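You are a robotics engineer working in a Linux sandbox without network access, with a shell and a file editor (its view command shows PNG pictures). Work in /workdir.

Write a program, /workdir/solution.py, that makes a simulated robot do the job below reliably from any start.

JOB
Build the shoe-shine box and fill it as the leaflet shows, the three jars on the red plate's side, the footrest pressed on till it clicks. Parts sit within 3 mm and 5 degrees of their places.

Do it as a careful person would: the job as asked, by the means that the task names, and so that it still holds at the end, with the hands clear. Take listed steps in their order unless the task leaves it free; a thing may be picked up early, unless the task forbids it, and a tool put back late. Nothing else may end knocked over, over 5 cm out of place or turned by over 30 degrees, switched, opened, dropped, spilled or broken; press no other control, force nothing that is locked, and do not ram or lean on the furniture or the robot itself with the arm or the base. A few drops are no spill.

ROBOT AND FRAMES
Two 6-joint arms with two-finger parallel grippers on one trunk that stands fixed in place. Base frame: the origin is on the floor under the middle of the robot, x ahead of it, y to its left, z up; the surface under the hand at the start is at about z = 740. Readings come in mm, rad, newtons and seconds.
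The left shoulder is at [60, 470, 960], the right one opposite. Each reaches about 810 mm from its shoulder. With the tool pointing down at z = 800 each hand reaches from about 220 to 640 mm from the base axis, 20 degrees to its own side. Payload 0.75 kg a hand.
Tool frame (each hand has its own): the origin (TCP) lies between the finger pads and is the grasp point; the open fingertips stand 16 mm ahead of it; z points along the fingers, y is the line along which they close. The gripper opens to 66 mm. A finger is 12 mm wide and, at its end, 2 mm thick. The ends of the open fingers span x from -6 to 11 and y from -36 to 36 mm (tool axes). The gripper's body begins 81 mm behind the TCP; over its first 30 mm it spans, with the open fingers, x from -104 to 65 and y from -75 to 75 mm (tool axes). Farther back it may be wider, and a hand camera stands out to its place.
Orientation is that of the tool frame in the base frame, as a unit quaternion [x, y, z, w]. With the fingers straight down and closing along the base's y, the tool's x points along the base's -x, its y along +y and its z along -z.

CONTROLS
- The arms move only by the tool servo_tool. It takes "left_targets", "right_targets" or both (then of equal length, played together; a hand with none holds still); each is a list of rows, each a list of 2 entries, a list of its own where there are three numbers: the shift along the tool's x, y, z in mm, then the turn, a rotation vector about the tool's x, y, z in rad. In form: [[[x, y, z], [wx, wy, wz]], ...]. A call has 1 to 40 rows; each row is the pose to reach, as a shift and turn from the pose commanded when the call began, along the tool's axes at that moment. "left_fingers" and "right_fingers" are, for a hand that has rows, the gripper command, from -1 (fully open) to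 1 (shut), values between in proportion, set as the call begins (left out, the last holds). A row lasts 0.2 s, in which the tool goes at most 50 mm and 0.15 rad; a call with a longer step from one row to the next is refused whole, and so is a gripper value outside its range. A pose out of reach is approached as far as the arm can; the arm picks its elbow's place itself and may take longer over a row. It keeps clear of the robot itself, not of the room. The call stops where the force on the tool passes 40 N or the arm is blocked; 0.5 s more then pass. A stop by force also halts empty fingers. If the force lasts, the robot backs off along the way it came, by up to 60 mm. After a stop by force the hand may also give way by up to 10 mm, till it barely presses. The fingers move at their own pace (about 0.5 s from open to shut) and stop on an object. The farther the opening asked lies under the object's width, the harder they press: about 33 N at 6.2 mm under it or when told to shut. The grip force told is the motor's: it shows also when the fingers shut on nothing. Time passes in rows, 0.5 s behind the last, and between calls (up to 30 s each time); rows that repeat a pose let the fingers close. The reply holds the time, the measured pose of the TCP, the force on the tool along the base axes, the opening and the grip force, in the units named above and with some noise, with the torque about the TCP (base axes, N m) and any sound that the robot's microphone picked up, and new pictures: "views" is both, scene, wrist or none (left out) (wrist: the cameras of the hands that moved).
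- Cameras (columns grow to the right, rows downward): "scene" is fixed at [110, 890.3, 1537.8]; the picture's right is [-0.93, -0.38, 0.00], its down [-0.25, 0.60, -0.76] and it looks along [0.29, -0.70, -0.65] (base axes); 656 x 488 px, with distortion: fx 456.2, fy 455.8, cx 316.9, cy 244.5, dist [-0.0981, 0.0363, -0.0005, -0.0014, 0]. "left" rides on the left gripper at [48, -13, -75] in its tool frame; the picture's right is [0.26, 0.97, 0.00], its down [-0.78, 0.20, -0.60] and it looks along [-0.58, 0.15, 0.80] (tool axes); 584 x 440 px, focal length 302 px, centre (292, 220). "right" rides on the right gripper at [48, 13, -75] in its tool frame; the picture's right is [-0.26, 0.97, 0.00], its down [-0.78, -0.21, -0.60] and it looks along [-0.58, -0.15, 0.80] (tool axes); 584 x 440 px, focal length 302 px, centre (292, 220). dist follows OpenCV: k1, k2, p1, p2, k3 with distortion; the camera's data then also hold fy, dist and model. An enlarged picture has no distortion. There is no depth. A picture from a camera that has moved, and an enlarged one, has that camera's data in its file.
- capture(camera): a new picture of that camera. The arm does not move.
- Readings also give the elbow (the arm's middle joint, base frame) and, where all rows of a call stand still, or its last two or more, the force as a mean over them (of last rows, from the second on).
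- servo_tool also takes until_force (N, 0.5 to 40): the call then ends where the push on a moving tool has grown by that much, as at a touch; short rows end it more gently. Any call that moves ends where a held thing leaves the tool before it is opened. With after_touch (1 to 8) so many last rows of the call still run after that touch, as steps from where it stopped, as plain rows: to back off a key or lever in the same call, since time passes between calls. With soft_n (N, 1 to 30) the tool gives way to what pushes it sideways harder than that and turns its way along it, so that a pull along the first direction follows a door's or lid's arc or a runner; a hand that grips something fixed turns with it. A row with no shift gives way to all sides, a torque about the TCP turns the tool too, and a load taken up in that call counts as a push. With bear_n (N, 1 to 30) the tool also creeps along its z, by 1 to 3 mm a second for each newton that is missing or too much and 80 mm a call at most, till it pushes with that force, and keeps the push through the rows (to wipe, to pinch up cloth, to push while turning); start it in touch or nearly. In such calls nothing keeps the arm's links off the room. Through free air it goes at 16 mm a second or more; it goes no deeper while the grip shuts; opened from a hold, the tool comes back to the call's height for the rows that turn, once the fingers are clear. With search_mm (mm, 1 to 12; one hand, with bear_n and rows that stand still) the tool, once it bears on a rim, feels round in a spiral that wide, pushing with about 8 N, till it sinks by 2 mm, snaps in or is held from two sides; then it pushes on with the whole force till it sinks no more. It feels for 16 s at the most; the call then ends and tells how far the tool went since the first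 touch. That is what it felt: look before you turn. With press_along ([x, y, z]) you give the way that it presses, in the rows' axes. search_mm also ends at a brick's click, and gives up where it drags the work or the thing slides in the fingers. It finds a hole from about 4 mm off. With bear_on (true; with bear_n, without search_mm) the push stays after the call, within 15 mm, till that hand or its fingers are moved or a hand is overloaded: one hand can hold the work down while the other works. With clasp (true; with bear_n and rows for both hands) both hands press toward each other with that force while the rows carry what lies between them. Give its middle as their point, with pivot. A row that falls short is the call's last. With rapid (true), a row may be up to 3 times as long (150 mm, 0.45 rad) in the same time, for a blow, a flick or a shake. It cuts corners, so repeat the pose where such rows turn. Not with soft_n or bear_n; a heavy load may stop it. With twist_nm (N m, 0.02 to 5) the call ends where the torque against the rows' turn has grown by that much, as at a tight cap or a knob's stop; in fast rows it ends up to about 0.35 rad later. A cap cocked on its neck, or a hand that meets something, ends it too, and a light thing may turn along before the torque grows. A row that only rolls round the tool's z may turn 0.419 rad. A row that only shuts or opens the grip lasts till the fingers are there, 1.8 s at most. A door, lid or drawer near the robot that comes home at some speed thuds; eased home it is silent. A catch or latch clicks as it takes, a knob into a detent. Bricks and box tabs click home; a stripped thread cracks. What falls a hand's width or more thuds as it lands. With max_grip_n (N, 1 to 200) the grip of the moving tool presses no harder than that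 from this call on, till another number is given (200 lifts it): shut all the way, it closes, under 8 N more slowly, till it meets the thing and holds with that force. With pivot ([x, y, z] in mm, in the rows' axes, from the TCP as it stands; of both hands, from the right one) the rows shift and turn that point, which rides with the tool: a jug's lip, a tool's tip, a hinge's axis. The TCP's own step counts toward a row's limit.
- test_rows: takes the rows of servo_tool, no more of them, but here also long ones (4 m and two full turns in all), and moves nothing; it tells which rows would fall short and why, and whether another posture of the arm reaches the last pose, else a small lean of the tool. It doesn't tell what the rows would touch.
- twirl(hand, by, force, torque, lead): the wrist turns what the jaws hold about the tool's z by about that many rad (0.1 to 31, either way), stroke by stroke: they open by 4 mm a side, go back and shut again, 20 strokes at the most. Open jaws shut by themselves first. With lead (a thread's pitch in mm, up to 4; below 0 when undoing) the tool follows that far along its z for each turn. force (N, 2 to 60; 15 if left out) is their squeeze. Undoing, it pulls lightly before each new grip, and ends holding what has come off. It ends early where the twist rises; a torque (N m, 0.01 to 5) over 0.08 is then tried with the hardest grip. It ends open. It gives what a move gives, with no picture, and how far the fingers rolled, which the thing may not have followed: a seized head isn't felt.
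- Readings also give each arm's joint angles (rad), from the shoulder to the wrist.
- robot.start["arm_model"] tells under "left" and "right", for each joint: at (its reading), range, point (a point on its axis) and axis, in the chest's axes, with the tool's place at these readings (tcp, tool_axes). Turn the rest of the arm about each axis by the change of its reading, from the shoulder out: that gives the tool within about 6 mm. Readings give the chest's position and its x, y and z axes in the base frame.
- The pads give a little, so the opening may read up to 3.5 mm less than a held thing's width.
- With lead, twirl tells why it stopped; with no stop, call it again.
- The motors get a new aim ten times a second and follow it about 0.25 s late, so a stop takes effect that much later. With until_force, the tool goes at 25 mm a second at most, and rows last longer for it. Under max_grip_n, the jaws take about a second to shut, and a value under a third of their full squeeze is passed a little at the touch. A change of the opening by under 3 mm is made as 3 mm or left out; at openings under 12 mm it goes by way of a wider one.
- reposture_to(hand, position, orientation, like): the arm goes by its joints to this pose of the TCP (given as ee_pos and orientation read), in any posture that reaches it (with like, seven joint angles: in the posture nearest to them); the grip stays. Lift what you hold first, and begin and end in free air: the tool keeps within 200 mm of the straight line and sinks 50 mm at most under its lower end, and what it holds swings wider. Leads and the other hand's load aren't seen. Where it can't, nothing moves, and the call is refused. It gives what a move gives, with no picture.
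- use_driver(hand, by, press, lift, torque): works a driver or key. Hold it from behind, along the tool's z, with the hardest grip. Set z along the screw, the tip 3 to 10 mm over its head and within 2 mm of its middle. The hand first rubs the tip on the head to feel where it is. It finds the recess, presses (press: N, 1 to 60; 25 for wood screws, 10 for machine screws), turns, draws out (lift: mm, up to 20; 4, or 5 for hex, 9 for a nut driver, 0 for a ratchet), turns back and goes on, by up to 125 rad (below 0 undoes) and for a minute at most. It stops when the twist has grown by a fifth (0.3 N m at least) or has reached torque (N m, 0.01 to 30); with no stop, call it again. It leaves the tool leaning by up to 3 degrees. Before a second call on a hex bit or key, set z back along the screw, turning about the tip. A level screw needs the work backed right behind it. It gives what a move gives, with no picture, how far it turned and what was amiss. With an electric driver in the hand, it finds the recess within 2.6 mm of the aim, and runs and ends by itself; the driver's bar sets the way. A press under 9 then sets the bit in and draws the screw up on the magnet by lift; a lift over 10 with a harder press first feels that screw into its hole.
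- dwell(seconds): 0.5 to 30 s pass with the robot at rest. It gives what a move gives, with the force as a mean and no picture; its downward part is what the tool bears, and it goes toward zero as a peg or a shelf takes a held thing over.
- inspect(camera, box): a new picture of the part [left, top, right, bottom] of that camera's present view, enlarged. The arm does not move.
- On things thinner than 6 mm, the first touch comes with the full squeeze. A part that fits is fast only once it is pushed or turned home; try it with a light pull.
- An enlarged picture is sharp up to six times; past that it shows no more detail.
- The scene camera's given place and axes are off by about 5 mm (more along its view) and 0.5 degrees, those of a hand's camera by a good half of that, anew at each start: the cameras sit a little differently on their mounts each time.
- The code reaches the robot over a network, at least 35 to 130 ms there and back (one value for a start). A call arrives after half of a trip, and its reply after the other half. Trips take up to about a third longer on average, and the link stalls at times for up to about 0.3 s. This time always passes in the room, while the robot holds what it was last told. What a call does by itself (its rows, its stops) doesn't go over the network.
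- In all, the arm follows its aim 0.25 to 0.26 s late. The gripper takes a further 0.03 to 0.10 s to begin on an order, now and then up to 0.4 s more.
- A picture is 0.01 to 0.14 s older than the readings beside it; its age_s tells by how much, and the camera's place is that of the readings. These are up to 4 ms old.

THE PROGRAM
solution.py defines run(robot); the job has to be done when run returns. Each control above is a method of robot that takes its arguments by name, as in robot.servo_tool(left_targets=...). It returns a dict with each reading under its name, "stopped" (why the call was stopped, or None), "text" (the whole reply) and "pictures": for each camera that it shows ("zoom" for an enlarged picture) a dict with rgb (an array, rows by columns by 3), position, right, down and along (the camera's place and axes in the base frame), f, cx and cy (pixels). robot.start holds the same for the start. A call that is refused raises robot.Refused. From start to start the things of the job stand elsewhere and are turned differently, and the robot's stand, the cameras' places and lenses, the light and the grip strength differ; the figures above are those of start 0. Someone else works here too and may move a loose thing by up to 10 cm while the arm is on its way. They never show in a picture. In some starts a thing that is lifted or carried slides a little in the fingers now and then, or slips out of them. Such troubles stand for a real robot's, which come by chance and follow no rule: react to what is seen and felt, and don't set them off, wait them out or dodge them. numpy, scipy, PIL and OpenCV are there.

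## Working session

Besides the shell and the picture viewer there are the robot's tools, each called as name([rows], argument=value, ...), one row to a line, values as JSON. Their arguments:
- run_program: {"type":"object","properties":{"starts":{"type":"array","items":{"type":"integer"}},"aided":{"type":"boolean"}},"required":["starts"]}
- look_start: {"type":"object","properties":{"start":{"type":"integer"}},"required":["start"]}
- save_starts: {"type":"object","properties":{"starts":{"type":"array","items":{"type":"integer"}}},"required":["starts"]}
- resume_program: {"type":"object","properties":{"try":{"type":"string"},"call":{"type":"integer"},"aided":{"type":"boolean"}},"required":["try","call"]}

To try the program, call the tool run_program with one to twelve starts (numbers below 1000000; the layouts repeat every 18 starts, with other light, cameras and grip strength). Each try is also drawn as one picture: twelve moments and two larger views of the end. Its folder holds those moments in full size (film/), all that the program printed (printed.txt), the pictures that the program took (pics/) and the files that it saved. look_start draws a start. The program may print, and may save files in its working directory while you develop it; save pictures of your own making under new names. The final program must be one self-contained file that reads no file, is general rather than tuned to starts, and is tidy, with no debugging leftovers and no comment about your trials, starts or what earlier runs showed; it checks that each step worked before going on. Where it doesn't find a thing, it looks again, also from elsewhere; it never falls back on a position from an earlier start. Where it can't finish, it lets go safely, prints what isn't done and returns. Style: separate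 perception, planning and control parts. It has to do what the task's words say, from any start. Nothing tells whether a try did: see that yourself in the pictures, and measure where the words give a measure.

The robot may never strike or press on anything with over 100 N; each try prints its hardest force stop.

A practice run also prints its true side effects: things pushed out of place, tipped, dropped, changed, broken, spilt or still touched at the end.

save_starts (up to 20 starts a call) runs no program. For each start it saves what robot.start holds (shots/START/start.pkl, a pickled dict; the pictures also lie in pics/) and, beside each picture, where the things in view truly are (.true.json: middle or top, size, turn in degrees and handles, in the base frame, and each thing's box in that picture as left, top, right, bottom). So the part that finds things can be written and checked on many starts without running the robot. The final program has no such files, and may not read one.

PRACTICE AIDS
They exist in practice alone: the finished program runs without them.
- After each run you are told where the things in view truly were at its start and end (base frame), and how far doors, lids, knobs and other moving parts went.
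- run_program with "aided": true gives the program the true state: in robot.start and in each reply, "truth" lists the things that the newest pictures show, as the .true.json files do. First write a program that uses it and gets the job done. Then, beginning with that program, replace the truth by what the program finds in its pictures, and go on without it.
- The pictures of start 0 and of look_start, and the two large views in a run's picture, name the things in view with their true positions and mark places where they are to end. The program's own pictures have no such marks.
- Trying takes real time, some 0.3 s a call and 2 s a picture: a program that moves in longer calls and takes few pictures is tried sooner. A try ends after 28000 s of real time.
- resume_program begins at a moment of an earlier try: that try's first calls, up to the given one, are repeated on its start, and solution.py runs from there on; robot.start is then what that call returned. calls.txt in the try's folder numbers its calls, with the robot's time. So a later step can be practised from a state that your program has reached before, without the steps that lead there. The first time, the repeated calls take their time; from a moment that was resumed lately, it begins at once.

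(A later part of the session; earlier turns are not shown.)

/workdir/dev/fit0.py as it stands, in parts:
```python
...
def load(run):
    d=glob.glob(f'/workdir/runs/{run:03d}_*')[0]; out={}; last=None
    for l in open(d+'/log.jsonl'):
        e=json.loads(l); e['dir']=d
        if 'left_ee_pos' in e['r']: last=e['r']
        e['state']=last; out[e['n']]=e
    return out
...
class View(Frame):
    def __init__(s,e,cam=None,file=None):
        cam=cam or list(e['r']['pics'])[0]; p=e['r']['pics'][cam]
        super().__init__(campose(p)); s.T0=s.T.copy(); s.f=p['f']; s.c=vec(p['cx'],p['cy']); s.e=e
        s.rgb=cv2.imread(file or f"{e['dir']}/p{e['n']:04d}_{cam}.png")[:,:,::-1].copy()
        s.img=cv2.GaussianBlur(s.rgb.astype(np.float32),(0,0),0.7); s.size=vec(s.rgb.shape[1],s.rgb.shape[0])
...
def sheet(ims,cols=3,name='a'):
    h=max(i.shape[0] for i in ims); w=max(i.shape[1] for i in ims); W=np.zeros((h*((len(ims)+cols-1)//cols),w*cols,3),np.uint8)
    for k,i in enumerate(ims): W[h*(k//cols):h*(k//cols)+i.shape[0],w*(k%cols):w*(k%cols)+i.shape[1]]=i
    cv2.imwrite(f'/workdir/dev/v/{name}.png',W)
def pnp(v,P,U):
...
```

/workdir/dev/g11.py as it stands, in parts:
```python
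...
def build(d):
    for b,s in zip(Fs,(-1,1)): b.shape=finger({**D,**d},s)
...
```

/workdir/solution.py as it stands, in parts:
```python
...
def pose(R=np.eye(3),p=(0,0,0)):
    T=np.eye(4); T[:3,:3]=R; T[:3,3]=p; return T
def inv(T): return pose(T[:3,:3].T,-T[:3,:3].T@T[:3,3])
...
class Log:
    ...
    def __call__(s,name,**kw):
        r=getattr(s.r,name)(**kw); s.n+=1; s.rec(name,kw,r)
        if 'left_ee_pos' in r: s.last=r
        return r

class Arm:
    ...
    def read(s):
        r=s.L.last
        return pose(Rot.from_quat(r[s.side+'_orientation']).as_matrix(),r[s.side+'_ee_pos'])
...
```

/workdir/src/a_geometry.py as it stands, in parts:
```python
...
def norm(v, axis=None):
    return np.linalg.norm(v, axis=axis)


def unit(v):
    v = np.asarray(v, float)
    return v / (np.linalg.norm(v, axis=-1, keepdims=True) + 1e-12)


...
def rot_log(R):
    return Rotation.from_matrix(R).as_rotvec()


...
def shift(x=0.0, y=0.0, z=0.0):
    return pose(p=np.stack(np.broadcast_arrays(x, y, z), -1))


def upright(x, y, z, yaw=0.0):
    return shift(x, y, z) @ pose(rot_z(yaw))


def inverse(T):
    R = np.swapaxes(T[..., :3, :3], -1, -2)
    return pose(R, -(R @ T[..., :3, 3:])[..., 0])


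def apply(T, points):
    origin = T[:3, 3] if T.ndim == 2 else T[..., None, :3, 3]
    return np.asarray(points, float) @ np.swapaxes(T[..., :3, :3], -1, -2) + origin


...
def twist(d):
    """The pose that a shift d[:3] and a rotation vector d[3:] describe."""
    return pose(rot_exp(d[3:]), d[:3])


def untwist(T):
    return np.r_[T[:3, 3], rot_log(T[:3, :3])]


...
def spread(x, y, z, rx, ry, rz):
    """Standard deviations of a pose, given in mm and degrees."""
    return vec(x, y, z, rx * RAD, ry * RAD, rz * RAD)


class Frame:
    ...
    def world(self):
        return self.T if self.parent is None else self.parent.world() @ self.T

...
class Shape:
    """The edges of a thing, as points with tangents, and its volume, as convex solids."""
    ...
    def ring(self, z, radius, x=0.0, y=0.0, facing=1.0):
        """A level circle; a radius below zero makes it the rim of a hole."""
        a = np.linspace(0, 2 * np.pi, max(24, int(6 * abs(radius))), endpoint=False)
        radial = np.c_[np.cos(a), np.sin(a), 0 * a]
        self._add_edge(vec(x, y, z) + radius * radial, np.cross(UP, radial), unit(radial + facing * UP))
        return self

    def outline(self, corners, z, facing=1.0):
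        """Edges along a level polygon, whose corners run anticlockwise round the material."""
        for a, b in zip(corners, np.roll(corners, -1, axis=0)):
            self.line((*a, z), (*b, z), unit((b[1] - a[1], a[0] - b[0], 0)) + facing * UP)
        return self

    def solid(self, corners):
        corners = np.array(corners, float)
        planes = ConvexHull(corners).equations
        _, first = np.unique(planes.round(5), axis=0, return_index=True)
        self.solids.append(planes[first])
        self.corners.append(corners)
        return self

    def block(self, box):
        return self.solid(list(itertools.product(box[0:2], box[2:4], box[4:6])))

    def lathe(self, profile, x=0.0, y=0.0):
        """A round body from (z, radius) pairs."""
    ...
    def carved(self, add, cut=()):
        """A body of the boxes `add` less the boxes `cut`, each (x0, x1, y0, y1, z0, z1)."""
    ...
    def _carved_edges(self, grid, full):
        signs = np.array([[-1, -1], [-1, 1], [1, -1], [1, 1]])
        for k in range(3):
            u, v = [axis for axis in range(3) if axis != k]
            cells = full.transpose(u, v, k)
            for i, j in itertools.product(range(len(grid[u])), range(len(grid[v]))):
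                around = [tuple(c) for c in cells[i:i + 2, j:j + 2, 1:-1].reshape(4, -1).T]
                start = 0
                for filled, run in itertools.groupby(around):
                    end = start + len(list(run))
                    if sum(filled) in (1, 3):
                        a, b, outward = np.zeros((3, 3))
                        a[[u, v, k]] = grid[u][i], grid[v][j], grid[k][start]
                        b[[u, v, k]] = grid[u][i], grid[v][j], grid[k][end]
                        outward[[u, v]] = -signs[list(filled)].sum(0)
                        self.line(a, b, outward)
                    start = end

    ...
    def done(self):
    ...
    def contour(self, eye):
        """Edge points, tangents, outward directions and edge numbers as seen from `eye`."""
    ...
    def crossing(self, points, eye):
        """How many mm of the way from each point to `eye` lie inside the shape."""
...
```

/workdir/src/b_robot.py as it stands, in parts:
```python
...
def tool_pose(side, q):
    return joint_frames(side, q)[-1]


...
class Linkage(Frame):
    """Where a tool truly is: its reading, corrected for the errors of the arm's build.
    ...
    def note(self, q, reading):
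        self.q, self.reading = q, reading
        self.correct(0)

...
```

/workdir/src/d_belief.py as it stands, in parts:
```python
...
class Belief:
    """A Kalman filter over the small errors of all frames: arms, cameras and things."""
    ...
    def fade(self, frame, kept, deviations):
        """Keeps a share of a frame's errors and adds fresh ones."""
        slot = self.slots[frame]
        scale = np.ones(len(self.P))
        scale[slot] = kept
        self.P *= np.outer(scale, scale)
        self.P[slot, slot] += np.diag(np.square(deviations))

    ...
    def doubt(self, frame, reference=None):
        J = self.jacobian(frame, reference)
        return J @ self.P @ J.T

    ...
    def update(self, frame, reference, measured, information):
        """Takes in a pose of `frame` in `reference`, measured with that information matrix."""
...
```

```bash
cd /workdir; cat > src/c_parts.py <<'E'


# ======================================================================================
# The kit
# ======================================================================================

TABLE_Z = 740.0
WALL = 45.5
POST_X, POST_Y, DIVIDER_X = 125.0, 78.0, 40.0
ITEM_X, ITEM_Y = 79.0, 39.0
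QUARTERS = np.arange(4) * np.pi / 2
HALVES = np.arange(2) * np.pi


def square(x, y, half, z0, z1):
    return x - half, x + half, y - half, y + half, z0, z1


def floor_shape():
    holes = [square(x, y, 7.4, -12, 0) for x in (-POST_X, POST_X) for y in (-POST_Y, POST_Y)]
    return Shape().carved([(-145, 145, -98, 98, -17, 0)], holes).done()


def post_shape():
    shape = Shape().carved([square(0, 0, 14, 0, 46), square(0, 0, 6.9, -12, 0)],
                           [(8, 14, -5.6, 5.6, 0, 46), (-5.6, 5.6, 8, 14, 0, 46)])
    return shape.lathe([(46, 4.5), (56.5, 4.5), (58, 3)]).done()


def panel_shape(half, grooves, width):
    return Shape().carved([(-half, half, -5, 5, 0, WALL)],
                          [(x - width / 2, x + width / 2, 1, 5, 0, WALL) for x in grooves]).done()


def divider_shape():
    return Shape().carved([(-76.5, 76.5, -3, 3, 0, WALL)], [(-5.6, 5.6, -3, 3, 22, WALL)]).done()


def handle_shape():
    slots = [(x - 3.6, x + 3.6, -5, 5, 0, 23.2) for x in (-DIVIDER_X, DIVIDER_X)]
    return Shape().carved([(-123.5, 123.5, -5, 5, 0, WALL), (-80, 80, -5, 5, 0, 125), (-30, 30, -5, 5, 0, 135)],
                          slots + [(-42, 42, -5, 5, 74, 102)]).done()


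def rail_shape():
    shape = Shape().carved([(-95, 95, -14, 14, 0, 12)])
    return shape.ring(12, -5.2, -POST_Y).ring(12, -5.2, POST_Y).done()


def round_shape(profile, rims):
    shape = Shape().lathe(profile).ring(0.5, profile[0][1], facing=-1)
    for z, radius in rims:
        shape.ring(z, radius)
    return shape.done()


def footrest_shape():
    half = np.array([(-100, 12), (-96, 19.5), (-88, 22.5), (-60, 22), (-18.5, 19.3), (20, 24.5), (50, 28),
                     (74, 25.5), (92, 19), (101, 11), (104.5, 3)])
    rim = np.r_[half * (1, -1), half[::-1]]
    shape = Shape().outline(rim, 21)
    for part in (rim[rim[:, 0] <= -18.5], rim[rim[:, 0] >= -18.5]):
        shape.solid([(x, y, z) for x, y in part for z in (11, 21)])
    for x in (-80, -66, -52, 30, 44, 58, 72):
        shape.outline(vec((-3, -19), (-3, 19), (3, 19), (3, -19)) + (x, 0), 21.7)
    return shape.block((-34, 34, -9, 9, 0, 11)).done()


def holder_shape():
    holes = [square(x, 0, 8, 3, 16) for x in (-90, -30, 30, 90)]
    return Shape().carved([(-108.3, 108.3, -22, 22, 0, 16)], holes).done()


class Kind:
    """What the things of one name have in common.

    `same` lists the turns about z that leave such a thing as it is (None: it is round), and
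    `alike` those that change only a detail.
    """

    def __init__(self, name, shape, colour, same=(0.0,), alike=(0.0,)):
        self.name, self.shape, self.colour = name, shape, colour
        self.round = same is None
        self.same = np.arange(24) * np.pi / 12 if self.round else np.array(same)
        self.alike = np.array(alike)


JAR_SHAPE = round_shape([(0, 23), (48, 23), (48, 23.5), (61, 23.5), (62, 22.5)], [(61.6, 23.1)])
FLOOR = Kind("box floor", floor_shape(), "tan", alike=HALVES)
POST = Kind("corner post", post_shape(), "walnut", alike=QUARTERS)
LONG_PANEL = Kind("long panel", panel_shape(116.5, (-DIVIDER_X, DIVIDER_X), 7.2), "green", alike=HALVES)
SHORT_PANEL = Kind("short panel", panel_shape(69.5, (0,), 11.2), "green", alike=HALVES)
DIVIDER = Kind("divider", divider_shape(), "tan", same=HALVES)
HANDLE = Kind("handle board", handle_shape(), "tan", same=HALVES)
RAIL = Kind("rail", rail_shape(), "walnut", same=HALVES)
BLACK_JAR = Kind("black jar", JAR_SHAPE, "black", None)
BROWN_JAR = Kind("brown jar", JAR_SHAPE, "brown", None)
WHITE_JAR = Kind("white jar", JAR_SHAPE, "white", None)
BOTTLE = Kind("bottle", round_shape([(0, 22), (72, 22), (82, 12.3), (103, 12.3)], [(103, 12)]), "blue", None)
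BRUSH = Kind("brush", round_shape([(0, 20.5), (18, 20.5), (18, 22.5), (30, 22.5), (30, 9), (54, 9), (60, 14.5),
                                   (66, 15), (74, 14.5), (82, 9.5)], [(30, 22.3)]), "tan", None)
CAN = Kind("can", round_shape([(0, 21.7), (100, 21.7)], [(100, 21.3)]), "red", None)
FOOTREST = Kind("footrest", footrest_shape(), "walnut", alike=HALVES)
HOLDER = Kind("post holder", holder_shape(), "tan", same=HALVES)
FINGER = {sign: Kind("finger", shape, "black") for sign, shape in FINGER_SHAPES.items()}
PALM = Kind("palm", PALM_SHAPE, "black")
LOWER_LINK = Kind("forearm", FOREARM_SHAPE, "black")
UPPER_LINK = Kind("upper arm", UPPER_ARM_SHAPE, "black")


class Body(Frame):
    """A thing of some kind at some pose."""

    def __init__(self, kind, T=None, parent=None):
        super().__init__(T, parent)
        self.kind, self.shape = kind, kind.shape
E
cat > src/e_vision.py <<'E'


# ======================================================================================
# Perception: pictures, colours and edges
# ======================================================================================

def ramp(x, zero, one):
    return np.clip((x - zero) / (one - zero), 0, 1)


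def colour_share(colour, tint):
    """How well tints (log RGB, less the table's) go with a named colour, from 0 to 1."""
    red, yellow, light = tint[..., 0] - tint[..., 1], tint[..., 1] - tint[..., 2], tint.max(-1)
    if colour == "tan":
        return ramp(yellow, 0.08, 0.16) * ramp(red, 0.0, 0.06) * ramp(yellow - 1.2 * red, -0.04, 0.04)
    if colour == "walnut":
        return (ramp(red, 0.04, 0.12) * ramp(red, 0.48, 0.40) * ramp(yellow, -0.08, 0.0)
                * ramp(yellow - 1.2 * red, 0.04, -0.04))
    if colour == "brown":
        return ramp(red, 0.35, 0.43) * ramp(red, 0.8, 0.68) * ramp(yellow, 0.06, 0.16)
    if colour == "red":
        return ramp(red, 0.5, 0.75) * ramp(yellow, 0.4, 0.25)
    if colour == "green":
        return ramp(red, -0.08, -0.2) * ramp(yellow, -0.12, -0.02)
    if colour == "blue":
        return ramp(red, -0.15, -0.3) * ramp(yellow, -0.2, -0.35)
    if colour == "black":
        return ramp(light, -0.35, -0.7) * ramp(np.abs(red), 0.28, 0.18) * ramp(yellow - red / 3, 0.14, 0.04)
    return ramp(np.hypot(red, yellow), 0.2, 0.12) * ramp(light, -0.15, 0.35)


def table_tint(pictures):
    """The log RGB of the commonest light grey in these pictures."""
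    tints = np.vstack([np.log(p.smooth[::4, ::4].reshape(-1, 3) + 8) for p in pictures])
    tints = tints[tints[:, 1] > np.log(70)]
    hues, centre = np.diff(tints, axis=1), vec(0.12, -0.04)
    for radius in (0.16, 0.1, 0.07, 0.05, 0.05):
        near = norm(hues - centre, 1) < radius
        if near.any():
            centre = np.median(hues[near], axis=0)
    return np.median(tints[norm(hues - centre, 1).argsort()[:len(hues) // 6]], axis=0).astype(np.float32)


class Camera(Frame):
    def __init__(self, T, parent):
        super().__init__(T, parent)
        self.grey = np.log(np.float32([118, 133, 128]))


class Picture:
    def __init__(self, data, camera):
        self.camera = camera
        self.smooth = cv2.GaussianBlur(np.asarray(data["rgb"], np.float32), (0, 0), 0.7)
        self.focal, self.centre = data["f"], vec(data["cx"], data["cy"]) - 0.5
        self.size = vec(*self.smooth.shape[1::-1])
        self.grain = 0.3 + 2.0 * float(np.median(np.abs(np.diff(self.smooth[::3], axis=1))))

    def project(self, points):
        """Pixels and depths of points in the base frame."""
        local = apply(inverse(self.camera.world()), points)
        depth = np.maximum(local[..., 2], 1e-3)
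        return local[..., :2] / depth[..., None] * self.focal + self.centre, depth

    def holds(self, pixels, border=4):
        return ((pixels > border) & (pixels < self.size - 1 - border)).all(-1)

    def sample(self, pixels):
        pixels = pixels.astype(np.float32)
        return cv2.remap(self.smooth, pixels[..., 0], pixels[..., 1], cv2.INTER_CUBIC,
                         borderMode=cv2.BORDER_REPLICATE).clip(0, None)

    def tint(self, rgb):
        return np.log(rgb + 8) - self.camera.grey


def hidden(points, eye, blockers, depth=1.5):
    """Which points have one of the blockers between them and the eye."""
    result = np.zeros(len(points), bool)
    rays = points - eye
    for body in blockers:
        T = body.world()
        middle = apply(T, body.shape.middle) - eye
        along = np.clip(rays @ middle / (rays * rays).sum(1), 0, 1)
        near = np.flatnonzero(~result & (norm(along[:, None] * rays - middle, 1) < body.shape.radius))
        if len(near):
            back = inverse(T)
            result[near] = body.shape.crossing(apply(back, points[near]), apply(back, eye)) > depth
    return result


class Edges:
    """Samples along the edges of a body at the pose T that a picture should show."""

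    def __init__(self, picture, body, T, blockers):
        self.picture, self.colour = picture, body.kind.colour
        camera = picture.camera.world()
        eye = apply(inverse(T), camera[:3, 3])
        points, tangents, outward, edge = body.shape.contour(eye)
        pixels, depth = picture.project(apply(T, points))
        along = (picture.project(apply(T, points + 0.1 * tangents))[0] - pixels) * 10
        length = norm(along, 1)
        length *= picture.holds(pixels) & (depth > 15) & (length > 0.25 * picture.focal / depth)
        density = 1.2 / np.sqrt(np.bincount(edge, length)[edge] + 10)
        k = np.flatnonzero(np.diff(np.floor(np.cumsum(length * density) + 0.5), prepend=0))
        k = k[body.shape.crossing(points[k] + 0.05 * outward[k], eye) < 0.3]
        k = k[~hidden(apply(T, points[k]), camera[:3, 3], [b for b in blockers if b is not body])]

        self.points, self.pixels, self.edge, self.scale = points[k], pixels[k], edge[k], picture.focal / depth[k]
        self.along = unit(along[k])
        across = self.along[:, ::-1] * (-1, 1)
        ray = (self.pixels - picture.centre) / picture.focal
        slope = np.c_[across, -(across * ray).sum(1)] * self.scale[:, None] @ camera[:3, :3].T @ T[:3, :3]
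        sign = np.where((slope * outward[k]).sum(1, keepdims=True) < 0, -1, 1)
        self.across = sign * across
        self.J = sign * np.c_[slope, np.cross(self.points, slope)]

    def __len__(self):
        return len(self.edge)

    def crowded(self):
        """Which samples have another edge so close beside them that the two blur into one."""
        apart = self.pixels[:, None] - self.pixels
        return ((np.abs((apart * self.across).sum(2)) < 2.5) & (np.abs((apart * self.along).sum(2)) < 10)
                & (np.abs(self.across @ self.across.T) > 0.95) & (self.edge[:, None] != self.edge)).any(1)

    def steps(self, reach):
        """Offsets across each sample, every half pixel, and how clear a step of colour lies there."""
        pad = 6
        offsets = np.arange(-2 * reach - pad - 1, 2 * reach + pad + 2) / 2
        line = self.pixels[:, None] + offsets[:, None] * self.across[:, None]
        rgb = sum(self.picture.sample(line + t * self.along[:, None]) for t in (-1.5, 0, 1.5)) / 3
        slope = norm(rgb[:, 2:] - rgb[:, :-2], 2)
        before, peak, after = (slope[:, pad + k:slope.shape[1] - pad + k] for k in (-1, 0, 1))
        rise = peak - 0.6 * np.minimum(slope[:, :-2 * pad], slope[:, 2 * pad:])
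        inside = rgb[:, pad - 3:-pad - 5]
        faint = self.picture.grain + 0.012 * inside.mean(2)
        clear = ramp(rise / faint, 0.7, 2.5) * (0.7 + 0.3 * ramp(rise / faint, 2.5, 10))
        clear *= (peak > before) & (peak >= after)
        clear *= 0.3 + 0.7 * np.sqrt(colour_share(self.colour, self.picture.tint(inside)))
        return offsets[pad + 1:-pad - 1] + 0.25 * (before - after) / np.minimum(before - 2 * peak + after, -1e-6), clear

    def nearest(self, reach):
        """The offset of the likeliest step near each sample, and its weight."""
        offsets, clear = self.steps(reach)
        best = (clear * np.exp(-0.5 * (offsets / (0.5 * reach)) ** 2)).argmax(1)
        rows = np.arange(len(self))
        return offsets[rows, best].clip(-reach, reach), clear[rows, best]


def consensus(J, clear, reach, rng):
    """The unit-normal errors x at which most samples, shifted by J x pixels, meet a step."""
    x = rng.normal(size=(1500, J.shape[1])) * 1.2
    x[0] = 0
    rows = np.arange(len(J)) * (clear.shape[1] + 2)
    worth = min(1.0, 60 / len(J))
    shape = np.linalg.inv(np.linalg.cholesky(J.T @ J / len(J) + np.eye(J.shape[1]) * reach ** 2 / 200))
    for width in np.geomspace(max(reach / 7, 1.0), 0.7, 5):
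        radius = int(4 * width)
        padded = np.pad(clear, ((0, 0), (radius, radius)))
        score = np.max([padded[:, k:k + clear.shape[1]] * np.exp(-0.5 * ((k - radius) / (2 * width)) ** 2)
                        for k in range(2 * radius + 1)], axis=0)
        score = np.pad(score, ((0, 0), (1, 1))).ravel().astype(np.float32)
        columns = (2 * (x @ J.T + reach) + 1.5).clip(0, clear.shape[1] + 1).astype(int)
        order = np.argsort(0.5 * (x * x).sum(1) - worth * score[rows + columns].sum(1))
        best = x[order[:40]]
        x = np.repeat(best, 20, axis=0) + rng.normal(size=(800, J.shape[1])) @ shape * (0.5 * width)
        x[:40] = best
    return best[0]


class Match:
    """The pose at which a body's edges fit some pictures best, given a doubt about its pose."""

    def __init__(self, body, pictures, doubt, blockers, start=None):
        self.body, self.pictures, self.blockers = body, pictures, blockers
        self.start = body.world() if start is None else start
        self.T, self.information, self.support, self.count, self.strain = self.start, np.zeros((6, 6)), 0.0, 0, 0.0
        values, vectors = np.linalg.eigh(doubt)
        self.root = vectors * np.sqrt(values.clip(1e-12, None))
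        self.x = np.zeros(6)
        for reach in self._search():
            self._refine(reach)

    def _edges(self):
        found = (Edges(picture, self.body, self.T, self.blockers) for picture in self.pictures)
        return [edges for edges in found if len(edges)]

    def _move(self, x):
        self.x, self.strain = x, float(norm(x))
        self.T = self.start @ twist(self.root @ x)

    def _search(self):
        self.edges = self._edges()
        if sum(map(len, self.edges)) < 6:
            return ()
        J = np.vstack([edges.J for edges in self.edges]) @ self.root
        reach = int(min(3 * np.percentile(norm(J, 1), 90) + 2, 60))
        if reach <= 3:
            return 3, 2
        clear = np.vstack([edges.steps(reach)[1] for edges in self.edges])
        self._move(consensus(J, clear, reach, np.random.default_rng(0)))
        return (5, 3, 2) if reach > 12 else (3, 2)

    def _refine(self, reach):
        self.edges = self._edges()
        self.count = sum(map(len, self.edges))
        if not self.count:
            return
        J = np.vstack([edges.J for edges in self.edges])
        offsets, clear = map(np.concatenate, zip(*(edges.nearest(reach) for edges in self.edges)))
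        noise = np.concatenate([0.35 + 0.6 * edges.crowded() for edges in self.edges])
        scale = np.concatenate([edges.scale for edges in self.edges])
        labels = np.concatenate([edges.edge + 10000 * n for n, edges in enumerate(self.edges)])
        member = (labels == np.unique(labels)[:, None]).astype(float)
        bias = 0.2 ** 2 + (0.1 * member @ scale / member.sum(1)) ** 2
        A, step = np.c_[J, offsets], np.zeros(6)
        for width in np.geomspace(reach, 1.0, 4):
            misfit = (offsets - J @ self.root @ step) / (width * np.maximum(1, 0.25 * scale))
            weight = clear / (1 + misfit ** 2) ** 2 / noise ** 2
            sums = (member * weight) @ A
            normal = A.T @ (A * weight[:, None]) - sums.T @ (sums / (member @ weight + 1 / bias)[:, None])
            step = np.linalg.solve(self.root.T @ normal[:6, :6] @ self.root + np.eye(6),
                                   self.root.T @ normal[:6, 6] - self.x)
        self.fits = clear * np.exp(-0.5 * misfit ** 2)
        self.support = float(self.fits.mean())
        self.information = normal[:6, :6]
        self._move(self.x + step)
E
cat > dev/build.sh <<'E'
#!/bin/bash
# build.sh [dev files...]: solution.py = src/*.py + the dev files
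cd /workdir; cat src/*.py "$@" > solution.py; python3 -m py_compile solution.py
E
chmod +x dev/build.sh
cat > dev/off.py <<'E'
# offline helpers on top of the real code
import glob,json,pickle,sys,time
exec(compile(''.join(open(f).read() for f in sorted(glob.glob('/workdir/src/*.py'))),'/tmp/all.py','exec'))
open('/tmp/all.py','w').write(''.join(open(f).read() for f in sorted(glob.glob('/workdir/src/*.py'))))
np.set_printoptions(suppress=True,linewidth=200,precision=2)
def load(run,start=None):
    d=glob.glob(f'/workdir/runs/{run:03d}_*'+('' if start is None else f't{start}'))[0]; out={}; last=None
    for l in open(d+'/log.jsonl'):
        e=json.loads(l); e['dir']=d
        if 'left_ee_pos' in e['r']: last=e['r']
        e['state']=last; out[e['n']]=e
    return out
def data(e):
    cam=list(e['r']['pics'])[0]; p=dict(e['r']['pics'][cam]); p['rgb']=cv2.imread(f"{e['dir']}/p{e['n']:04d}_{cam}.png")[:,:,::-1]; return p
def draw(pic,bodies,blockers,k=1,text='',gain=1.3):
    im=(255*(pic.smooth.clip(0,255)/255.)**(1/gain)).astype(np.uint8)[:,:,::-1].copy()
    if k!=1: im=cv2.resize(im,None,fx=k,fy=k,interpolation=cv2.INTER_CUBIC)
    for b in bodies:
        E=Edges(pic,b,b.world(),blockers)
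        if not len(E): continue
        o,c=E.nearest(2)
        for u,t,a,w in zip(E.pixels,E.along,o,c):
            p,q=[tuple((((u+s*1.2*t+.5)*k-.5)*16).round().astype(int)) for s in(-1,1)]
            cv2.line(im,p,q,(0,255,255) if abs(a)<1 and w>.3 else (255,0,255),1,cv2.LINE_8,4)
    cv2.putText(im,text,(3,14),0,0.5,(255,255,255)); return im
def sheet(ims,cols=3,name='a'):
    h=max(i.shape[0] for i in ims); w=max(i.shape[1] for i in ims); W=np.zeros((h*((len(ims)+cols-1)//cols),w*cols,3),np.uint8)
    for k,i in enumerate(ims): W[h*(k//cols):h*(k//cols)+i.shape[0],w*(k%cols):w*(k%cols)+i.shape[1]]=i
    cv2.imwrite(f'/workdir/dev/v/{name}.png',W)
E
cat > dev/t1.py <<'E'
exec(open('/workdir/dev/off.py').read())
L=load(6); B=Belief(); A={}
floor=Body(FLOOR,upright(455,80,760,-np.pi/2)); B.add(floor,spread(5,5,.01,.01,.01,1))
for s in SIDES:
    l=Linkage(s); B.add(l,l.SPREAD); c=Camera(CAMERA_MOUNT[s],l); B.add(c,spread(2.3,2.3,2.3,.18,.18,.18))
    A[s]=l,c,[Body(FINGER[g],shift(0,33*g),l) for g in(-1,1)]
ims=[];seen=set()
for n,e in L.items():
    if e['call']!='capture' or e['kw']['camera']=='scene': continue
    s=e['kw']['camera']; l,c,F=A[s]; r=e['state']; q=np.delete(r[s+'_joint angles'],2)
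    kept=np.exp(-norm(q-l.q)/1.0); k=np.ones(24); k[l.REST]=kept; sd=np.zeros(24); sd[l.REST]=l.REST_SPREAD*np.sqrt(1-kept**2); B.fade(l,k,sd); l.errors*=k
    l.note(q,pose(Rotation.from_quat(r[s+'_orientation']).as_matrix(),r[s+'_ee_pos']))
    p=Picture(data(e),c); t=time.time()
    if s not in seen:
        c.grey=table_tint([p]); seen.add(s)
        for f in F:
            m=Match(f,[p],B.doubt(f,c),[]); B.update(f,c,inverse(c.world())@m.T,m.information); print('finger',m.support,m.count,m.strain)
    D=B.doubt(floor,c); m=Match(floor,[p],D,F); d=untwist(inverse(floor.world())@m.T)
    print(n,s,'sup %.2f n %d strain %.1f'%(m.support,m.count,m.strain),d[:3],d[3:]/RAD,np.sqrt(np.diag(D))[:3],'%.2fs'%(time.time()-t))
    if m.support>.4: B.update(floor,c,inverse(c.world())@m.T,m.information)
    ims.append(draw(p,[floor],F,.7,str(n)))
for s in SIDES:
    l,c,F=A[s]; print(s,l.errors[:6]/RAD,l.errors[6:12]*1000,l.errors[18:21],l.errors[21:]/RAD,c.T[:3,3]); sd=np.sqrt(np.diag(B.P)[B.slots[l]]); print(sd[:6]/RAD,sd[6:12]*1000,sd[18:21],sd[21:]/RAD)
sheet(ims[:3]+ims[16:19],3)
E
python3 dev/t1.py
```

```text
finger 0.9100236829365431 37 1.3482736507687703
finger 0.9514054785111069 35 1.592119085945651
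4 left sup 0.69 n 119 strain 1.6 [11.48  4.35  1.99] [ 1.55 -0.58 -2.16] [20.34 18.98 19.1 ] 0.09s
6 left sup 0.71 n 121 strain 1.2 [-0.68 -0.92 -0.81] [-0.07  0.09  0.16] [1.86 1.52 2.05] 0.01s
8 left sup 0.69 n 115 strain 1.1 [ 0.18  1.36 -0.16] [ 0.1   0.04 -0.03] [1.24 1.56 0.9 ] 0.01s
10 left sup 0.68 n 150 strain 2.1 [-0.8   0.17  0.09] [ 0.11 -0.04  0.18] [1.01 1.1  0.81] 0.02s
12 left sup 0.73 n 126 strain 1.4 [-0.54  0.6  -0.65] [0.09 0.09 0.04] [1.07 0.84 1.56] 0.02s
14 left sup 0.69 n 106 strain 1.1 [ 0.38  0.12 -0.16] [-0.   -0.06  0.12] [1.07 1.03 0.89] 0.01s
16 left sup 0.67 n 117 strain 0.8 [ 0.3  -0.21  0.11] [-0.   -0.02 -0.07] [0.8  0.72 0.63] 0.01s
18 left sup 0.66 n 137 strain 1.1 [0.33 0.73 0.88] [-0.01 -0.15  0.1 ] [1.14 1.62 1.39] 0.02s
20 left sup 0.73 n 152 strain 0.6 [ 0.13 -0.09  0.17] [ 0.03 -0.03 -0.04] [0.71 0.85 0.74] 0.02s
22 left sup 0.70 n 170 strain 1.7 [ 0.1  -0.43 -0.35] [-0.08  0.01  0.11] [0.76 0.78 0.69] 0.02s
24 left sup 0.71 n 141 strain 0.7 [0.28 0.31 0.04] [ 0.03 -0.02 -0.01] [0.89 0.9  0.75] 0.02s
26 left sup 0.68 n 156 strain 0.5 [-0.14 -0.09 -0.16] [ 0.01  0.02 -0.03] [0.69 1.   0.92] 0.02s
28 left sup 0.68 n 151 strain 0.6 [ 0.27 -0.22 -0.1 ] [-0.01 -0.01 -0.03] [0.72 0.82 0.71] 0.02s
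30 left sup 0.70 n 115 strain 0.9 [0.03 0.38 0.09] [ 0.03 -0.06  0.03] [0.82 0.77 0.78] 0.01s
32 left sup 0.69 n 165 strain 1.6 [-0.87  0.12 -0.09] [-0.02  0.07  0.1 ] [0.67 0.66 0.65] 0.02s
34 left sup 0.64 n 121 strain 0.7 [-0.18  0.54  0.04] [0.01 0.   0.06] [0.66 1.06 0.92] 0.01s
36 left sup 0.74 n 113 strain 0.6 [-0.29 -0.01 -0.32] [-0.02  0.03  0.03] [0.73 0.74 0.77] 0.01s
39 left sup 0.74 n 115 strain 3.3 [-0.01  0.35  0.26] [ 0.05 -0.03  0.  ] [0.15 0.15 0.21] 0.01s
42 left sup 0.76 n 114 strain 0.9 [ 0.01 -0.09 -0.04] [-0.01 -0.01  0.01] [0.15 0.16 0.2 ] 0.01s
45 left sup 0.75 n 118 strain 1.4 [0.18 0.09 0.15] [ 0.02 -0.04 -0.  ] [0.16 0.17 0.2 ] 0.01s
48 left sup 0.75 n 116 strain 1.2 [0.05 0.09 0.07] [ 0.01 -0.02  0.  ] [0.11 0.11 0.15] 0.01s
51 left sup 0.76 n 115 strain 1.3 [-0.16 -0.04 -0.15] [ 0.    0.02 -0.  ] [0.14 0.15 0.18] 0.01s
54 left sup 0.75 n 115 strain 0.9 [-0.01 -0.1  -0.05] [-0.01 -0.01  0.01] [0.16 0.17 0.19] 0.01s
57 left sup 0.75 n 113 strain 1.7 [0.07 0.16 0.22] [ 0.03 -0.04  0.01] [0.15 0.15 0.18] 0.01s
60 left sup 0.76 n 116 strain 1.0 [-0.05 -0.12 -0.08] [-0.01  0.01 -0.01] [0.15 0.15 0.18] 0.01s
63 left sup 0.77 n 114 strain 0.9 [0.04 0.06 0.09] [ 0.02 -0.01 -0.02] [0.17 0.17 0.2 ] 0.01s
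65 left sup 0.77 n 111 strain 1.6 [-0.21 -0.16 -0.3 ] [-0.03  0.03 -0.  ] [0.19 0.19 0.21] 0.01s
67 left sup 0.76 n 108 strain 0.4 [-0.03 -0.01 -0.  ] [ 0. -0. -0.] [0.12 0.12 0.15] 0.01s
69 left sup 0.75 n 109 strain 1.0 [ 0.04 -0.05 -0.04] [-0.   -0.01  0.  ] [0.1  0.11 0.14] 0.01s
71 left sup 0.74 n 108 strain 1.7 [ 0.09 -0.07  0.06] [-0.01 -0.02  0.  ] [0.1  0.1  0.13] 0.01s
73 left sup 0.73 n 113 strain 1.1 [0.01 0.1  0.06] [ 0.02 -0.   -0.01] [0.12 0.13 0.15] 0.01s
75 left sup 0.74 n 113 strain 1.7 [ 0.16 -0.04  0.07] [ 0.   -0.02 -0.  ] [0.1  0.11 0.13] 0.01s
77 left sup 0.73 n 116 strain 2.0 [0.12 0.17 0.23] [ 0.03 -0.03  0.  ] [0.12 0.13 0.15] 0.01s
79 left sup 0.73 n 116 strain 0.9 [0.03 0.05 0.05] [ 0.01 -0.01 -0.  ] [0.09 0.09 0.12] 0.01s
81 left sup 0.72 n 116 strain 0.8 [-0.04 -0.02 -0.06] [0. 0. 0.] [0.09 0.09 0.11] 0.01s
83 left sup 0.73 n 113 strain 1.9 [-0.11 -0.13 -0.22] [-0.02  0.02 -0.01] [0.11 0.11 0.14] 0.01s
85 left sup 0.74 n 112 strain 0.8 [0.02 0.07 0.07] [ 0.01 -0.01  0.01] [0.11 0.12 0.14] 0.01s
87 left sup 0.74 n 112 strain 1.6 [-0.08  0.16  0.05] [ 0.02 -0.    0.  ] [0.12 0.12 0.14] 0.01s
89 left sup 0.75 n 110 strain 2.2 [-0.15 -0.19 -0.25] [-0.02  0.03 -0.01] [0.13 0.13 0.15] 0.01s
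91 left sup 0.74 n 112 strain 1.3 [-0.12  0.02 -0.14] [-0.    0.01 -0.  ] [0.13 0.13 0.16] 0.01s
93 left sup 0.73 n 114 strain 1.7 [ 0.19 -0.07 -0.  ] [ 0.01 -0.02 -0.01] [0.13 0.13 0.15] 0.01s
95 left sup 0.76 n 106 strain 1.5 [-0.06  0.15  0.08] [ 0.02 -0.    0.  ] [0.13 0.13 0.16] 0.01s
97 left sup 0.77 n 105 strain 1.0 [-0.1   0.04 -0.03] [ 0.01  0.01 -0.  ] [0.14 0.14 0.16] 0.01s
99 left sup 0.77 n 107 strain 1.0 [-0.08 -0.07 -0.08] [-0.01  0.01 -0.  ] [0.12 0.12 0.15] 0.01s
101 left sup 0.75 n 108 strain 1.0 [0.09 0.05 0.1 ] [ 0.02 -0.01 -0.01] [0.12 0.12 0.15] 0.01s
103 left sup 0.75 n 113 strain 0.8 [0.03 0.1  0.02] [ 0.02 -0.   -0.01] [0.2  0.2  0.22] 0.01s
106 left sup 0.76 n 112 strain 0.7 [0.02 0.06 0.05] [ 0.01 -0.01  0.01] [0.12 0.12 0.15] 0.01s
109 left sup 0.77 n 114 strain 1.2 [ 0.16 -0.03  0.08] [ 0.01 -0.02 -0.01] [0.14 0.15 0.17] 0.01s
112 left sup 0.77 n 115 strain 1.2 [ 0.02 -0.13 -0.13] [-0.01  0.   -0.01] [0.14 0.14 0.16] 0.01s
115 left sup 0.76 n 116 strain 1.5 [-0.1  -0.08 -0.11] [-0.01  0.01  0.01] [0.11 0.11 0.13] 0.01s
118 left sup 0.74 n 114 strain 0.4 [0.02 0.03 0.05] [ 0.01 -0.01  0.  ] [0.13 0.14 0.16] 0.01s
121 left sup 0.74 n 112 strain 1.2 [-0.06  0.13  0.08] [ 0.02 -0.    0.  ] [0.14 0.14 0.16] 0.01s
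124 left sup 0.75 n 115 strain 1.2 [ 0.12 -0.05  0.08] [ 0.   -0.02  0.  ] [0.14 0.14 0.16] 0.01s
127 left sup 0.75 n 111 strain 0.9 [0.1  0.06 0.08] [ 0.01 -0.02  0.  ] [0.14 0.14 0.16] 0.01s
130 left sup 0.76 n 115 strain 1.8 [-0.08 -0.17 -0.29] [-0.03  0.02 -0.  ] [0.15 0.15 0.17] 0.01s
132 left sup 0.76 n 116 strain 1.0 [-0.18 -0.02 -0.09] [-0.01  0.02  0.01] [0.18 0.19 0.21] 0.01s
finger 0.985719013979743 33 1.153097610935511
finger 0.859110975868538 37 0.7948324365205156
135 right sup 0.82 n 160 strain 1.0 [ 4.14  1.62 -2.58] [-0.93 -0.35 -1.21] [18.24 20.65 23.13] 0.11s
137 right sup 0.80 n 106 strain 0.9 [-0.08 -0.58 -0.04] [-0.1   0.09 -0.04] [1.49 1.67 1.57] 0.01s
139 right sup 0.79 n 173 strain 0.7 [ 0.31 -0.22 -0.33] [-0.06 -0.09 -0.  ] [0.99 1.02 1.09] 0.02s
141 right sup 0.79 n 118 strain 1.1 [ 0.58 -0.17 -0.23] [-0.05  0.   -0.09] [1.26 1.16 1.04] 0.02s
143 right sup 0.81 n 113 strain 0.5 [0.2  0.45 0.08] [ 0.05 -0.02 -0.02] [0.98 0.96 0.99] 0.01s
145 right sup 0.75 n 132 strain 0.8 [ 0.33 -0.26 -0.41] [-0.05  0.02 -0.05] [1.27 0.99 1.69] 0.02s
147 right sup 0.78 n 99 strain 1.1 [-0.71  0.33  1.06] [0.04 0.13 0.  ] [1.04 0.96 1.06] 0.01s
149 right sup 0.81 n 103 strain 1.0 [ 0.1  -0.16 -0.49] [-0.03 -0.04  0.06] [0.74 0.73 0.82] 0.01s
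151 right sup 0.79 n 161 strain 0.7 [-0.15 -0.31 -0.21] [-0.07 -0.01  0.03] [0.86 1.04 1.08] 0.02s
153 right sup 0.81 n 130 strain 0.6 [-0.36 -0.05  0.16] [0.03 0.03 0.03] [0.66 0.98 0.95] 0.02s
155 right sup 0.78 n 167 strain 0.6 [0.2  0.24 0.1 ] [ 0.02 -0.03 -0.01] [0.8  0.81 1.03] 0.02s
157 right sup 0.80 n 111 strain 0.4 [-0.21 -0.12 -0.09] [-0.    0.01  0.03] [0.81 0.8  0.91] 0.02s
159 right sup 0.75 n 122 strain 0.8 [-0.38 -0.01  0.11] [-0.01  0.01 -0.  ] [0.97 0.73 0.96] 0.01s
161 right sup 0.81 n 119 strain 0.8 [-0.18  0.07  0.21] [-0.02  0.05 -0.05] [0.95 0.94 0.89] 0.01s
163 right sup 0.76 n 165 strain 0.9 [ 0.28  0.08 -0.44] [ 0.01 -0.06  0.03] [0.8  0.85 0.83] 0.02s
165 right sup 0.78 n 111 strain 0.9 [-0.73 -0.37  0.08] [-0.03  0.06  0.06] [0.94 0.86 0.93] 0.01s
left [-0.62 -0.15  0.16  1.    1.48  1.71] [ 0.   -0.28 -1.16  0.13  0.4   0.  ] [0.88 0.37 0.62] [0.01 0.21 0.  ] [ 48.17 -12.02 -71.35]
[0.24 0.24 0.29 0.07 0.1  0.11] [0.   0.27 1.44 3.29 3.23 0.  ] [2.7  2.   0.77] [0.1  0.12 0.01]
right [ 0.39 -0.17  0.44 -0.26 -1.07 -0.95] [ 0.   -0.18  0.45  1.2   0.36  0.  ] [-0.29 -0.7   1.03] [-0.06 -0.12  0.  ] [ 50.1   12.23 -73.65]
[0.24 0.31 0.36 0.07 0.11 0.11] [0.   0.42 1.72 3.47 3.65 0.  ] [2.76 2.01 1.07] [0.13 0.11 0.01]
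```

View /workdir/dev/v/a.png

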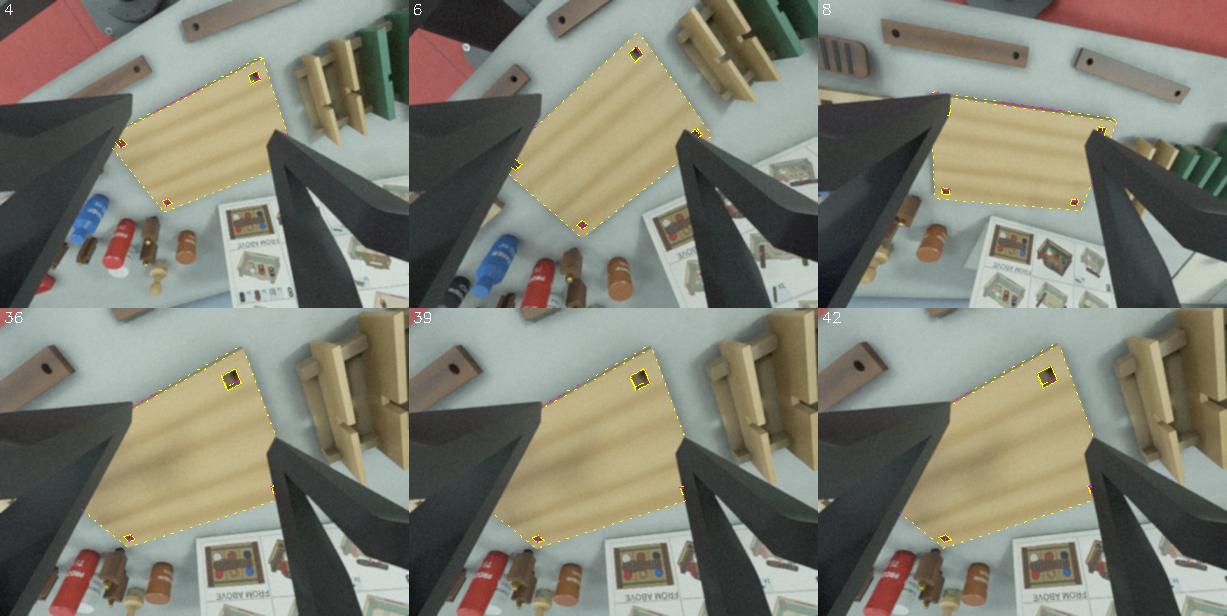

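```bash
cd /workdir; sed -i 's/if sum(filled) in (1, 3):/if sum(filled) == 1:/; s/-signs\[list(filled)\].sum(0)/-signs[filled.index(True)]/' src/a_geometry.py
python3 - <<'E'
import cv2,numpy as np,json
ims=[]
for s in (0,17,12,7):
    im=cv2.imread(f'shots/{s}/pics/000_scene.png'); ims.append(im)
W=np.vstack([np.hstack(ims[:2]),np.hstack(ims[2:])]); cv2.imwrite('dev/v/a.png',W)
exec(open('dev/off.py').read())
R=[]
for n,e in load(6).items():
    r=e['r']
    if 'left_ee_pos' in r:
        for s in SIDES:
            q=np.delete(r[s+'_joint angles'],2); T=tool_pose(s,q); R.append(np.r_[T[:3,3]-r[s+'_ee_pos'],1000*rot_log(T[:3,:3]@Rotation.from_quat(r[s+'_orientation']).as_matrix().T)])
R=np.array(R); print(R[::2].mean(0),R[::2].std(0),R[1::2].mean(0),R[1::2].std(0))
E
```

```text
[ 0.28 -0.2  -0.11  0.45  0.6  -0.69] [0.25 0.23 0.32 1.29 1.24 1.02] [ 0.38  0.24  0.1   0.14 -0.3   0.98] [0.21 0.13 0.28 0.8  0.94 0.99]
```

View /workdir/dev/v/a.png

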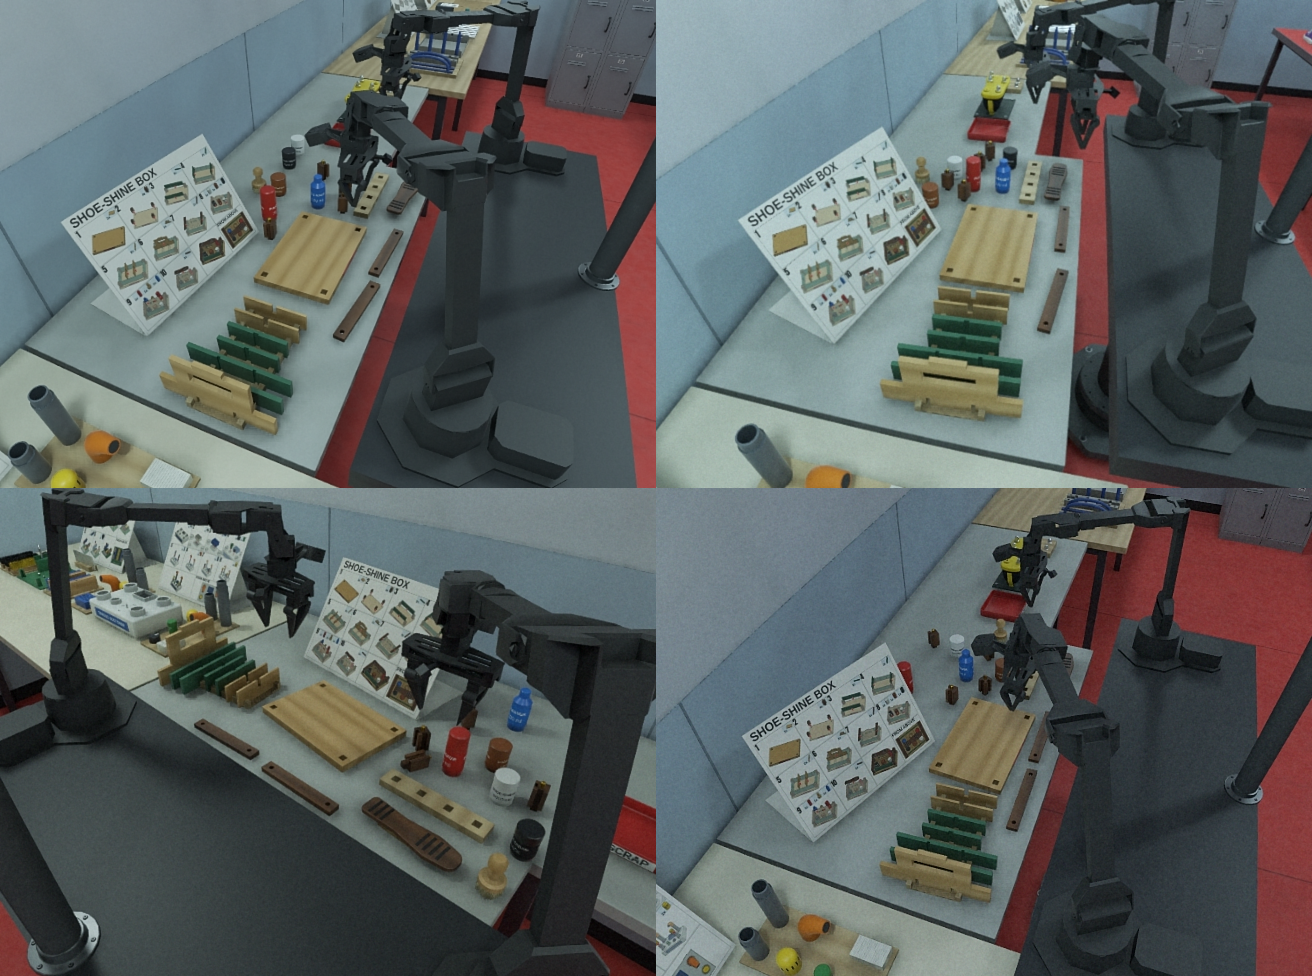

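```bash
cd /workdir; cat > dev/g12.py <<'E'
exec(open('/workdir/dev/off.py').read())
from scipy.optimize import least_squares
U={0:[(62,221),(201,134),(256,229),(147,336)],17:[(82,219),(226,127),(287,223),(176,342)],12:[(343,70),(475,103),(418,231),(304,171)],7:[(86,258),(231,154),(278,251),(153,353)]}
U[12][1]=None
def res(x):
    w,h,al=x[:3]; r=[]
    for k,(s,u) in enumerate(U.items()):
        p=pickle.load(open(f'/workdir/shots/{s}/start.pkl','rb'))['pictures']['scene']
        T=upright(*x[3+3*k:5+3*k],742,x[5+3*k]); P=apply(T,[(h*np.sin(al),w/2,h*np.cos(al)),(h*np.sin(al),-w/2,h*np.cos(al)),(0,-w/2,0),(0,w/2,0)])
        Q=(P-p['position'])@np.array([p['right'],p['down'],p['along']]).T
        v=cv2.projectPoints(Q,np.zeros(3),np.zeros(3),np.array([[p['f'],0,p['cx']],[0,p['fy'],p['cy']],[0,0,1]]),p['dist'])[0][:,0]
        r+=[v[i]-u[i] for i in range(4) if u[i]]
    return np.ravel(r)
s=least_squares(res,[420,300,.4]+[650,250,0]*4); print(s.x[:3],s.x[3:].reshape(-1,3),s.fun.round())
E
python3 dev/g12.py
```

```text
[429.76 294.23   0.52] [[667.96 243.78  -0.12]
 [663.37 223.51  -0.25]
 [670.39 208.28  -0.13]
 [636.3  217.02  -0.33]] [-0.  3.  1. -1.  1. -1. -1. -1.  2.  1.  1. -0. -3.  3. -0. -1. -1.  1.  1.  1. -0. -3. -2. -5. -1.  0.  1. -0.  2.  4.]
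```

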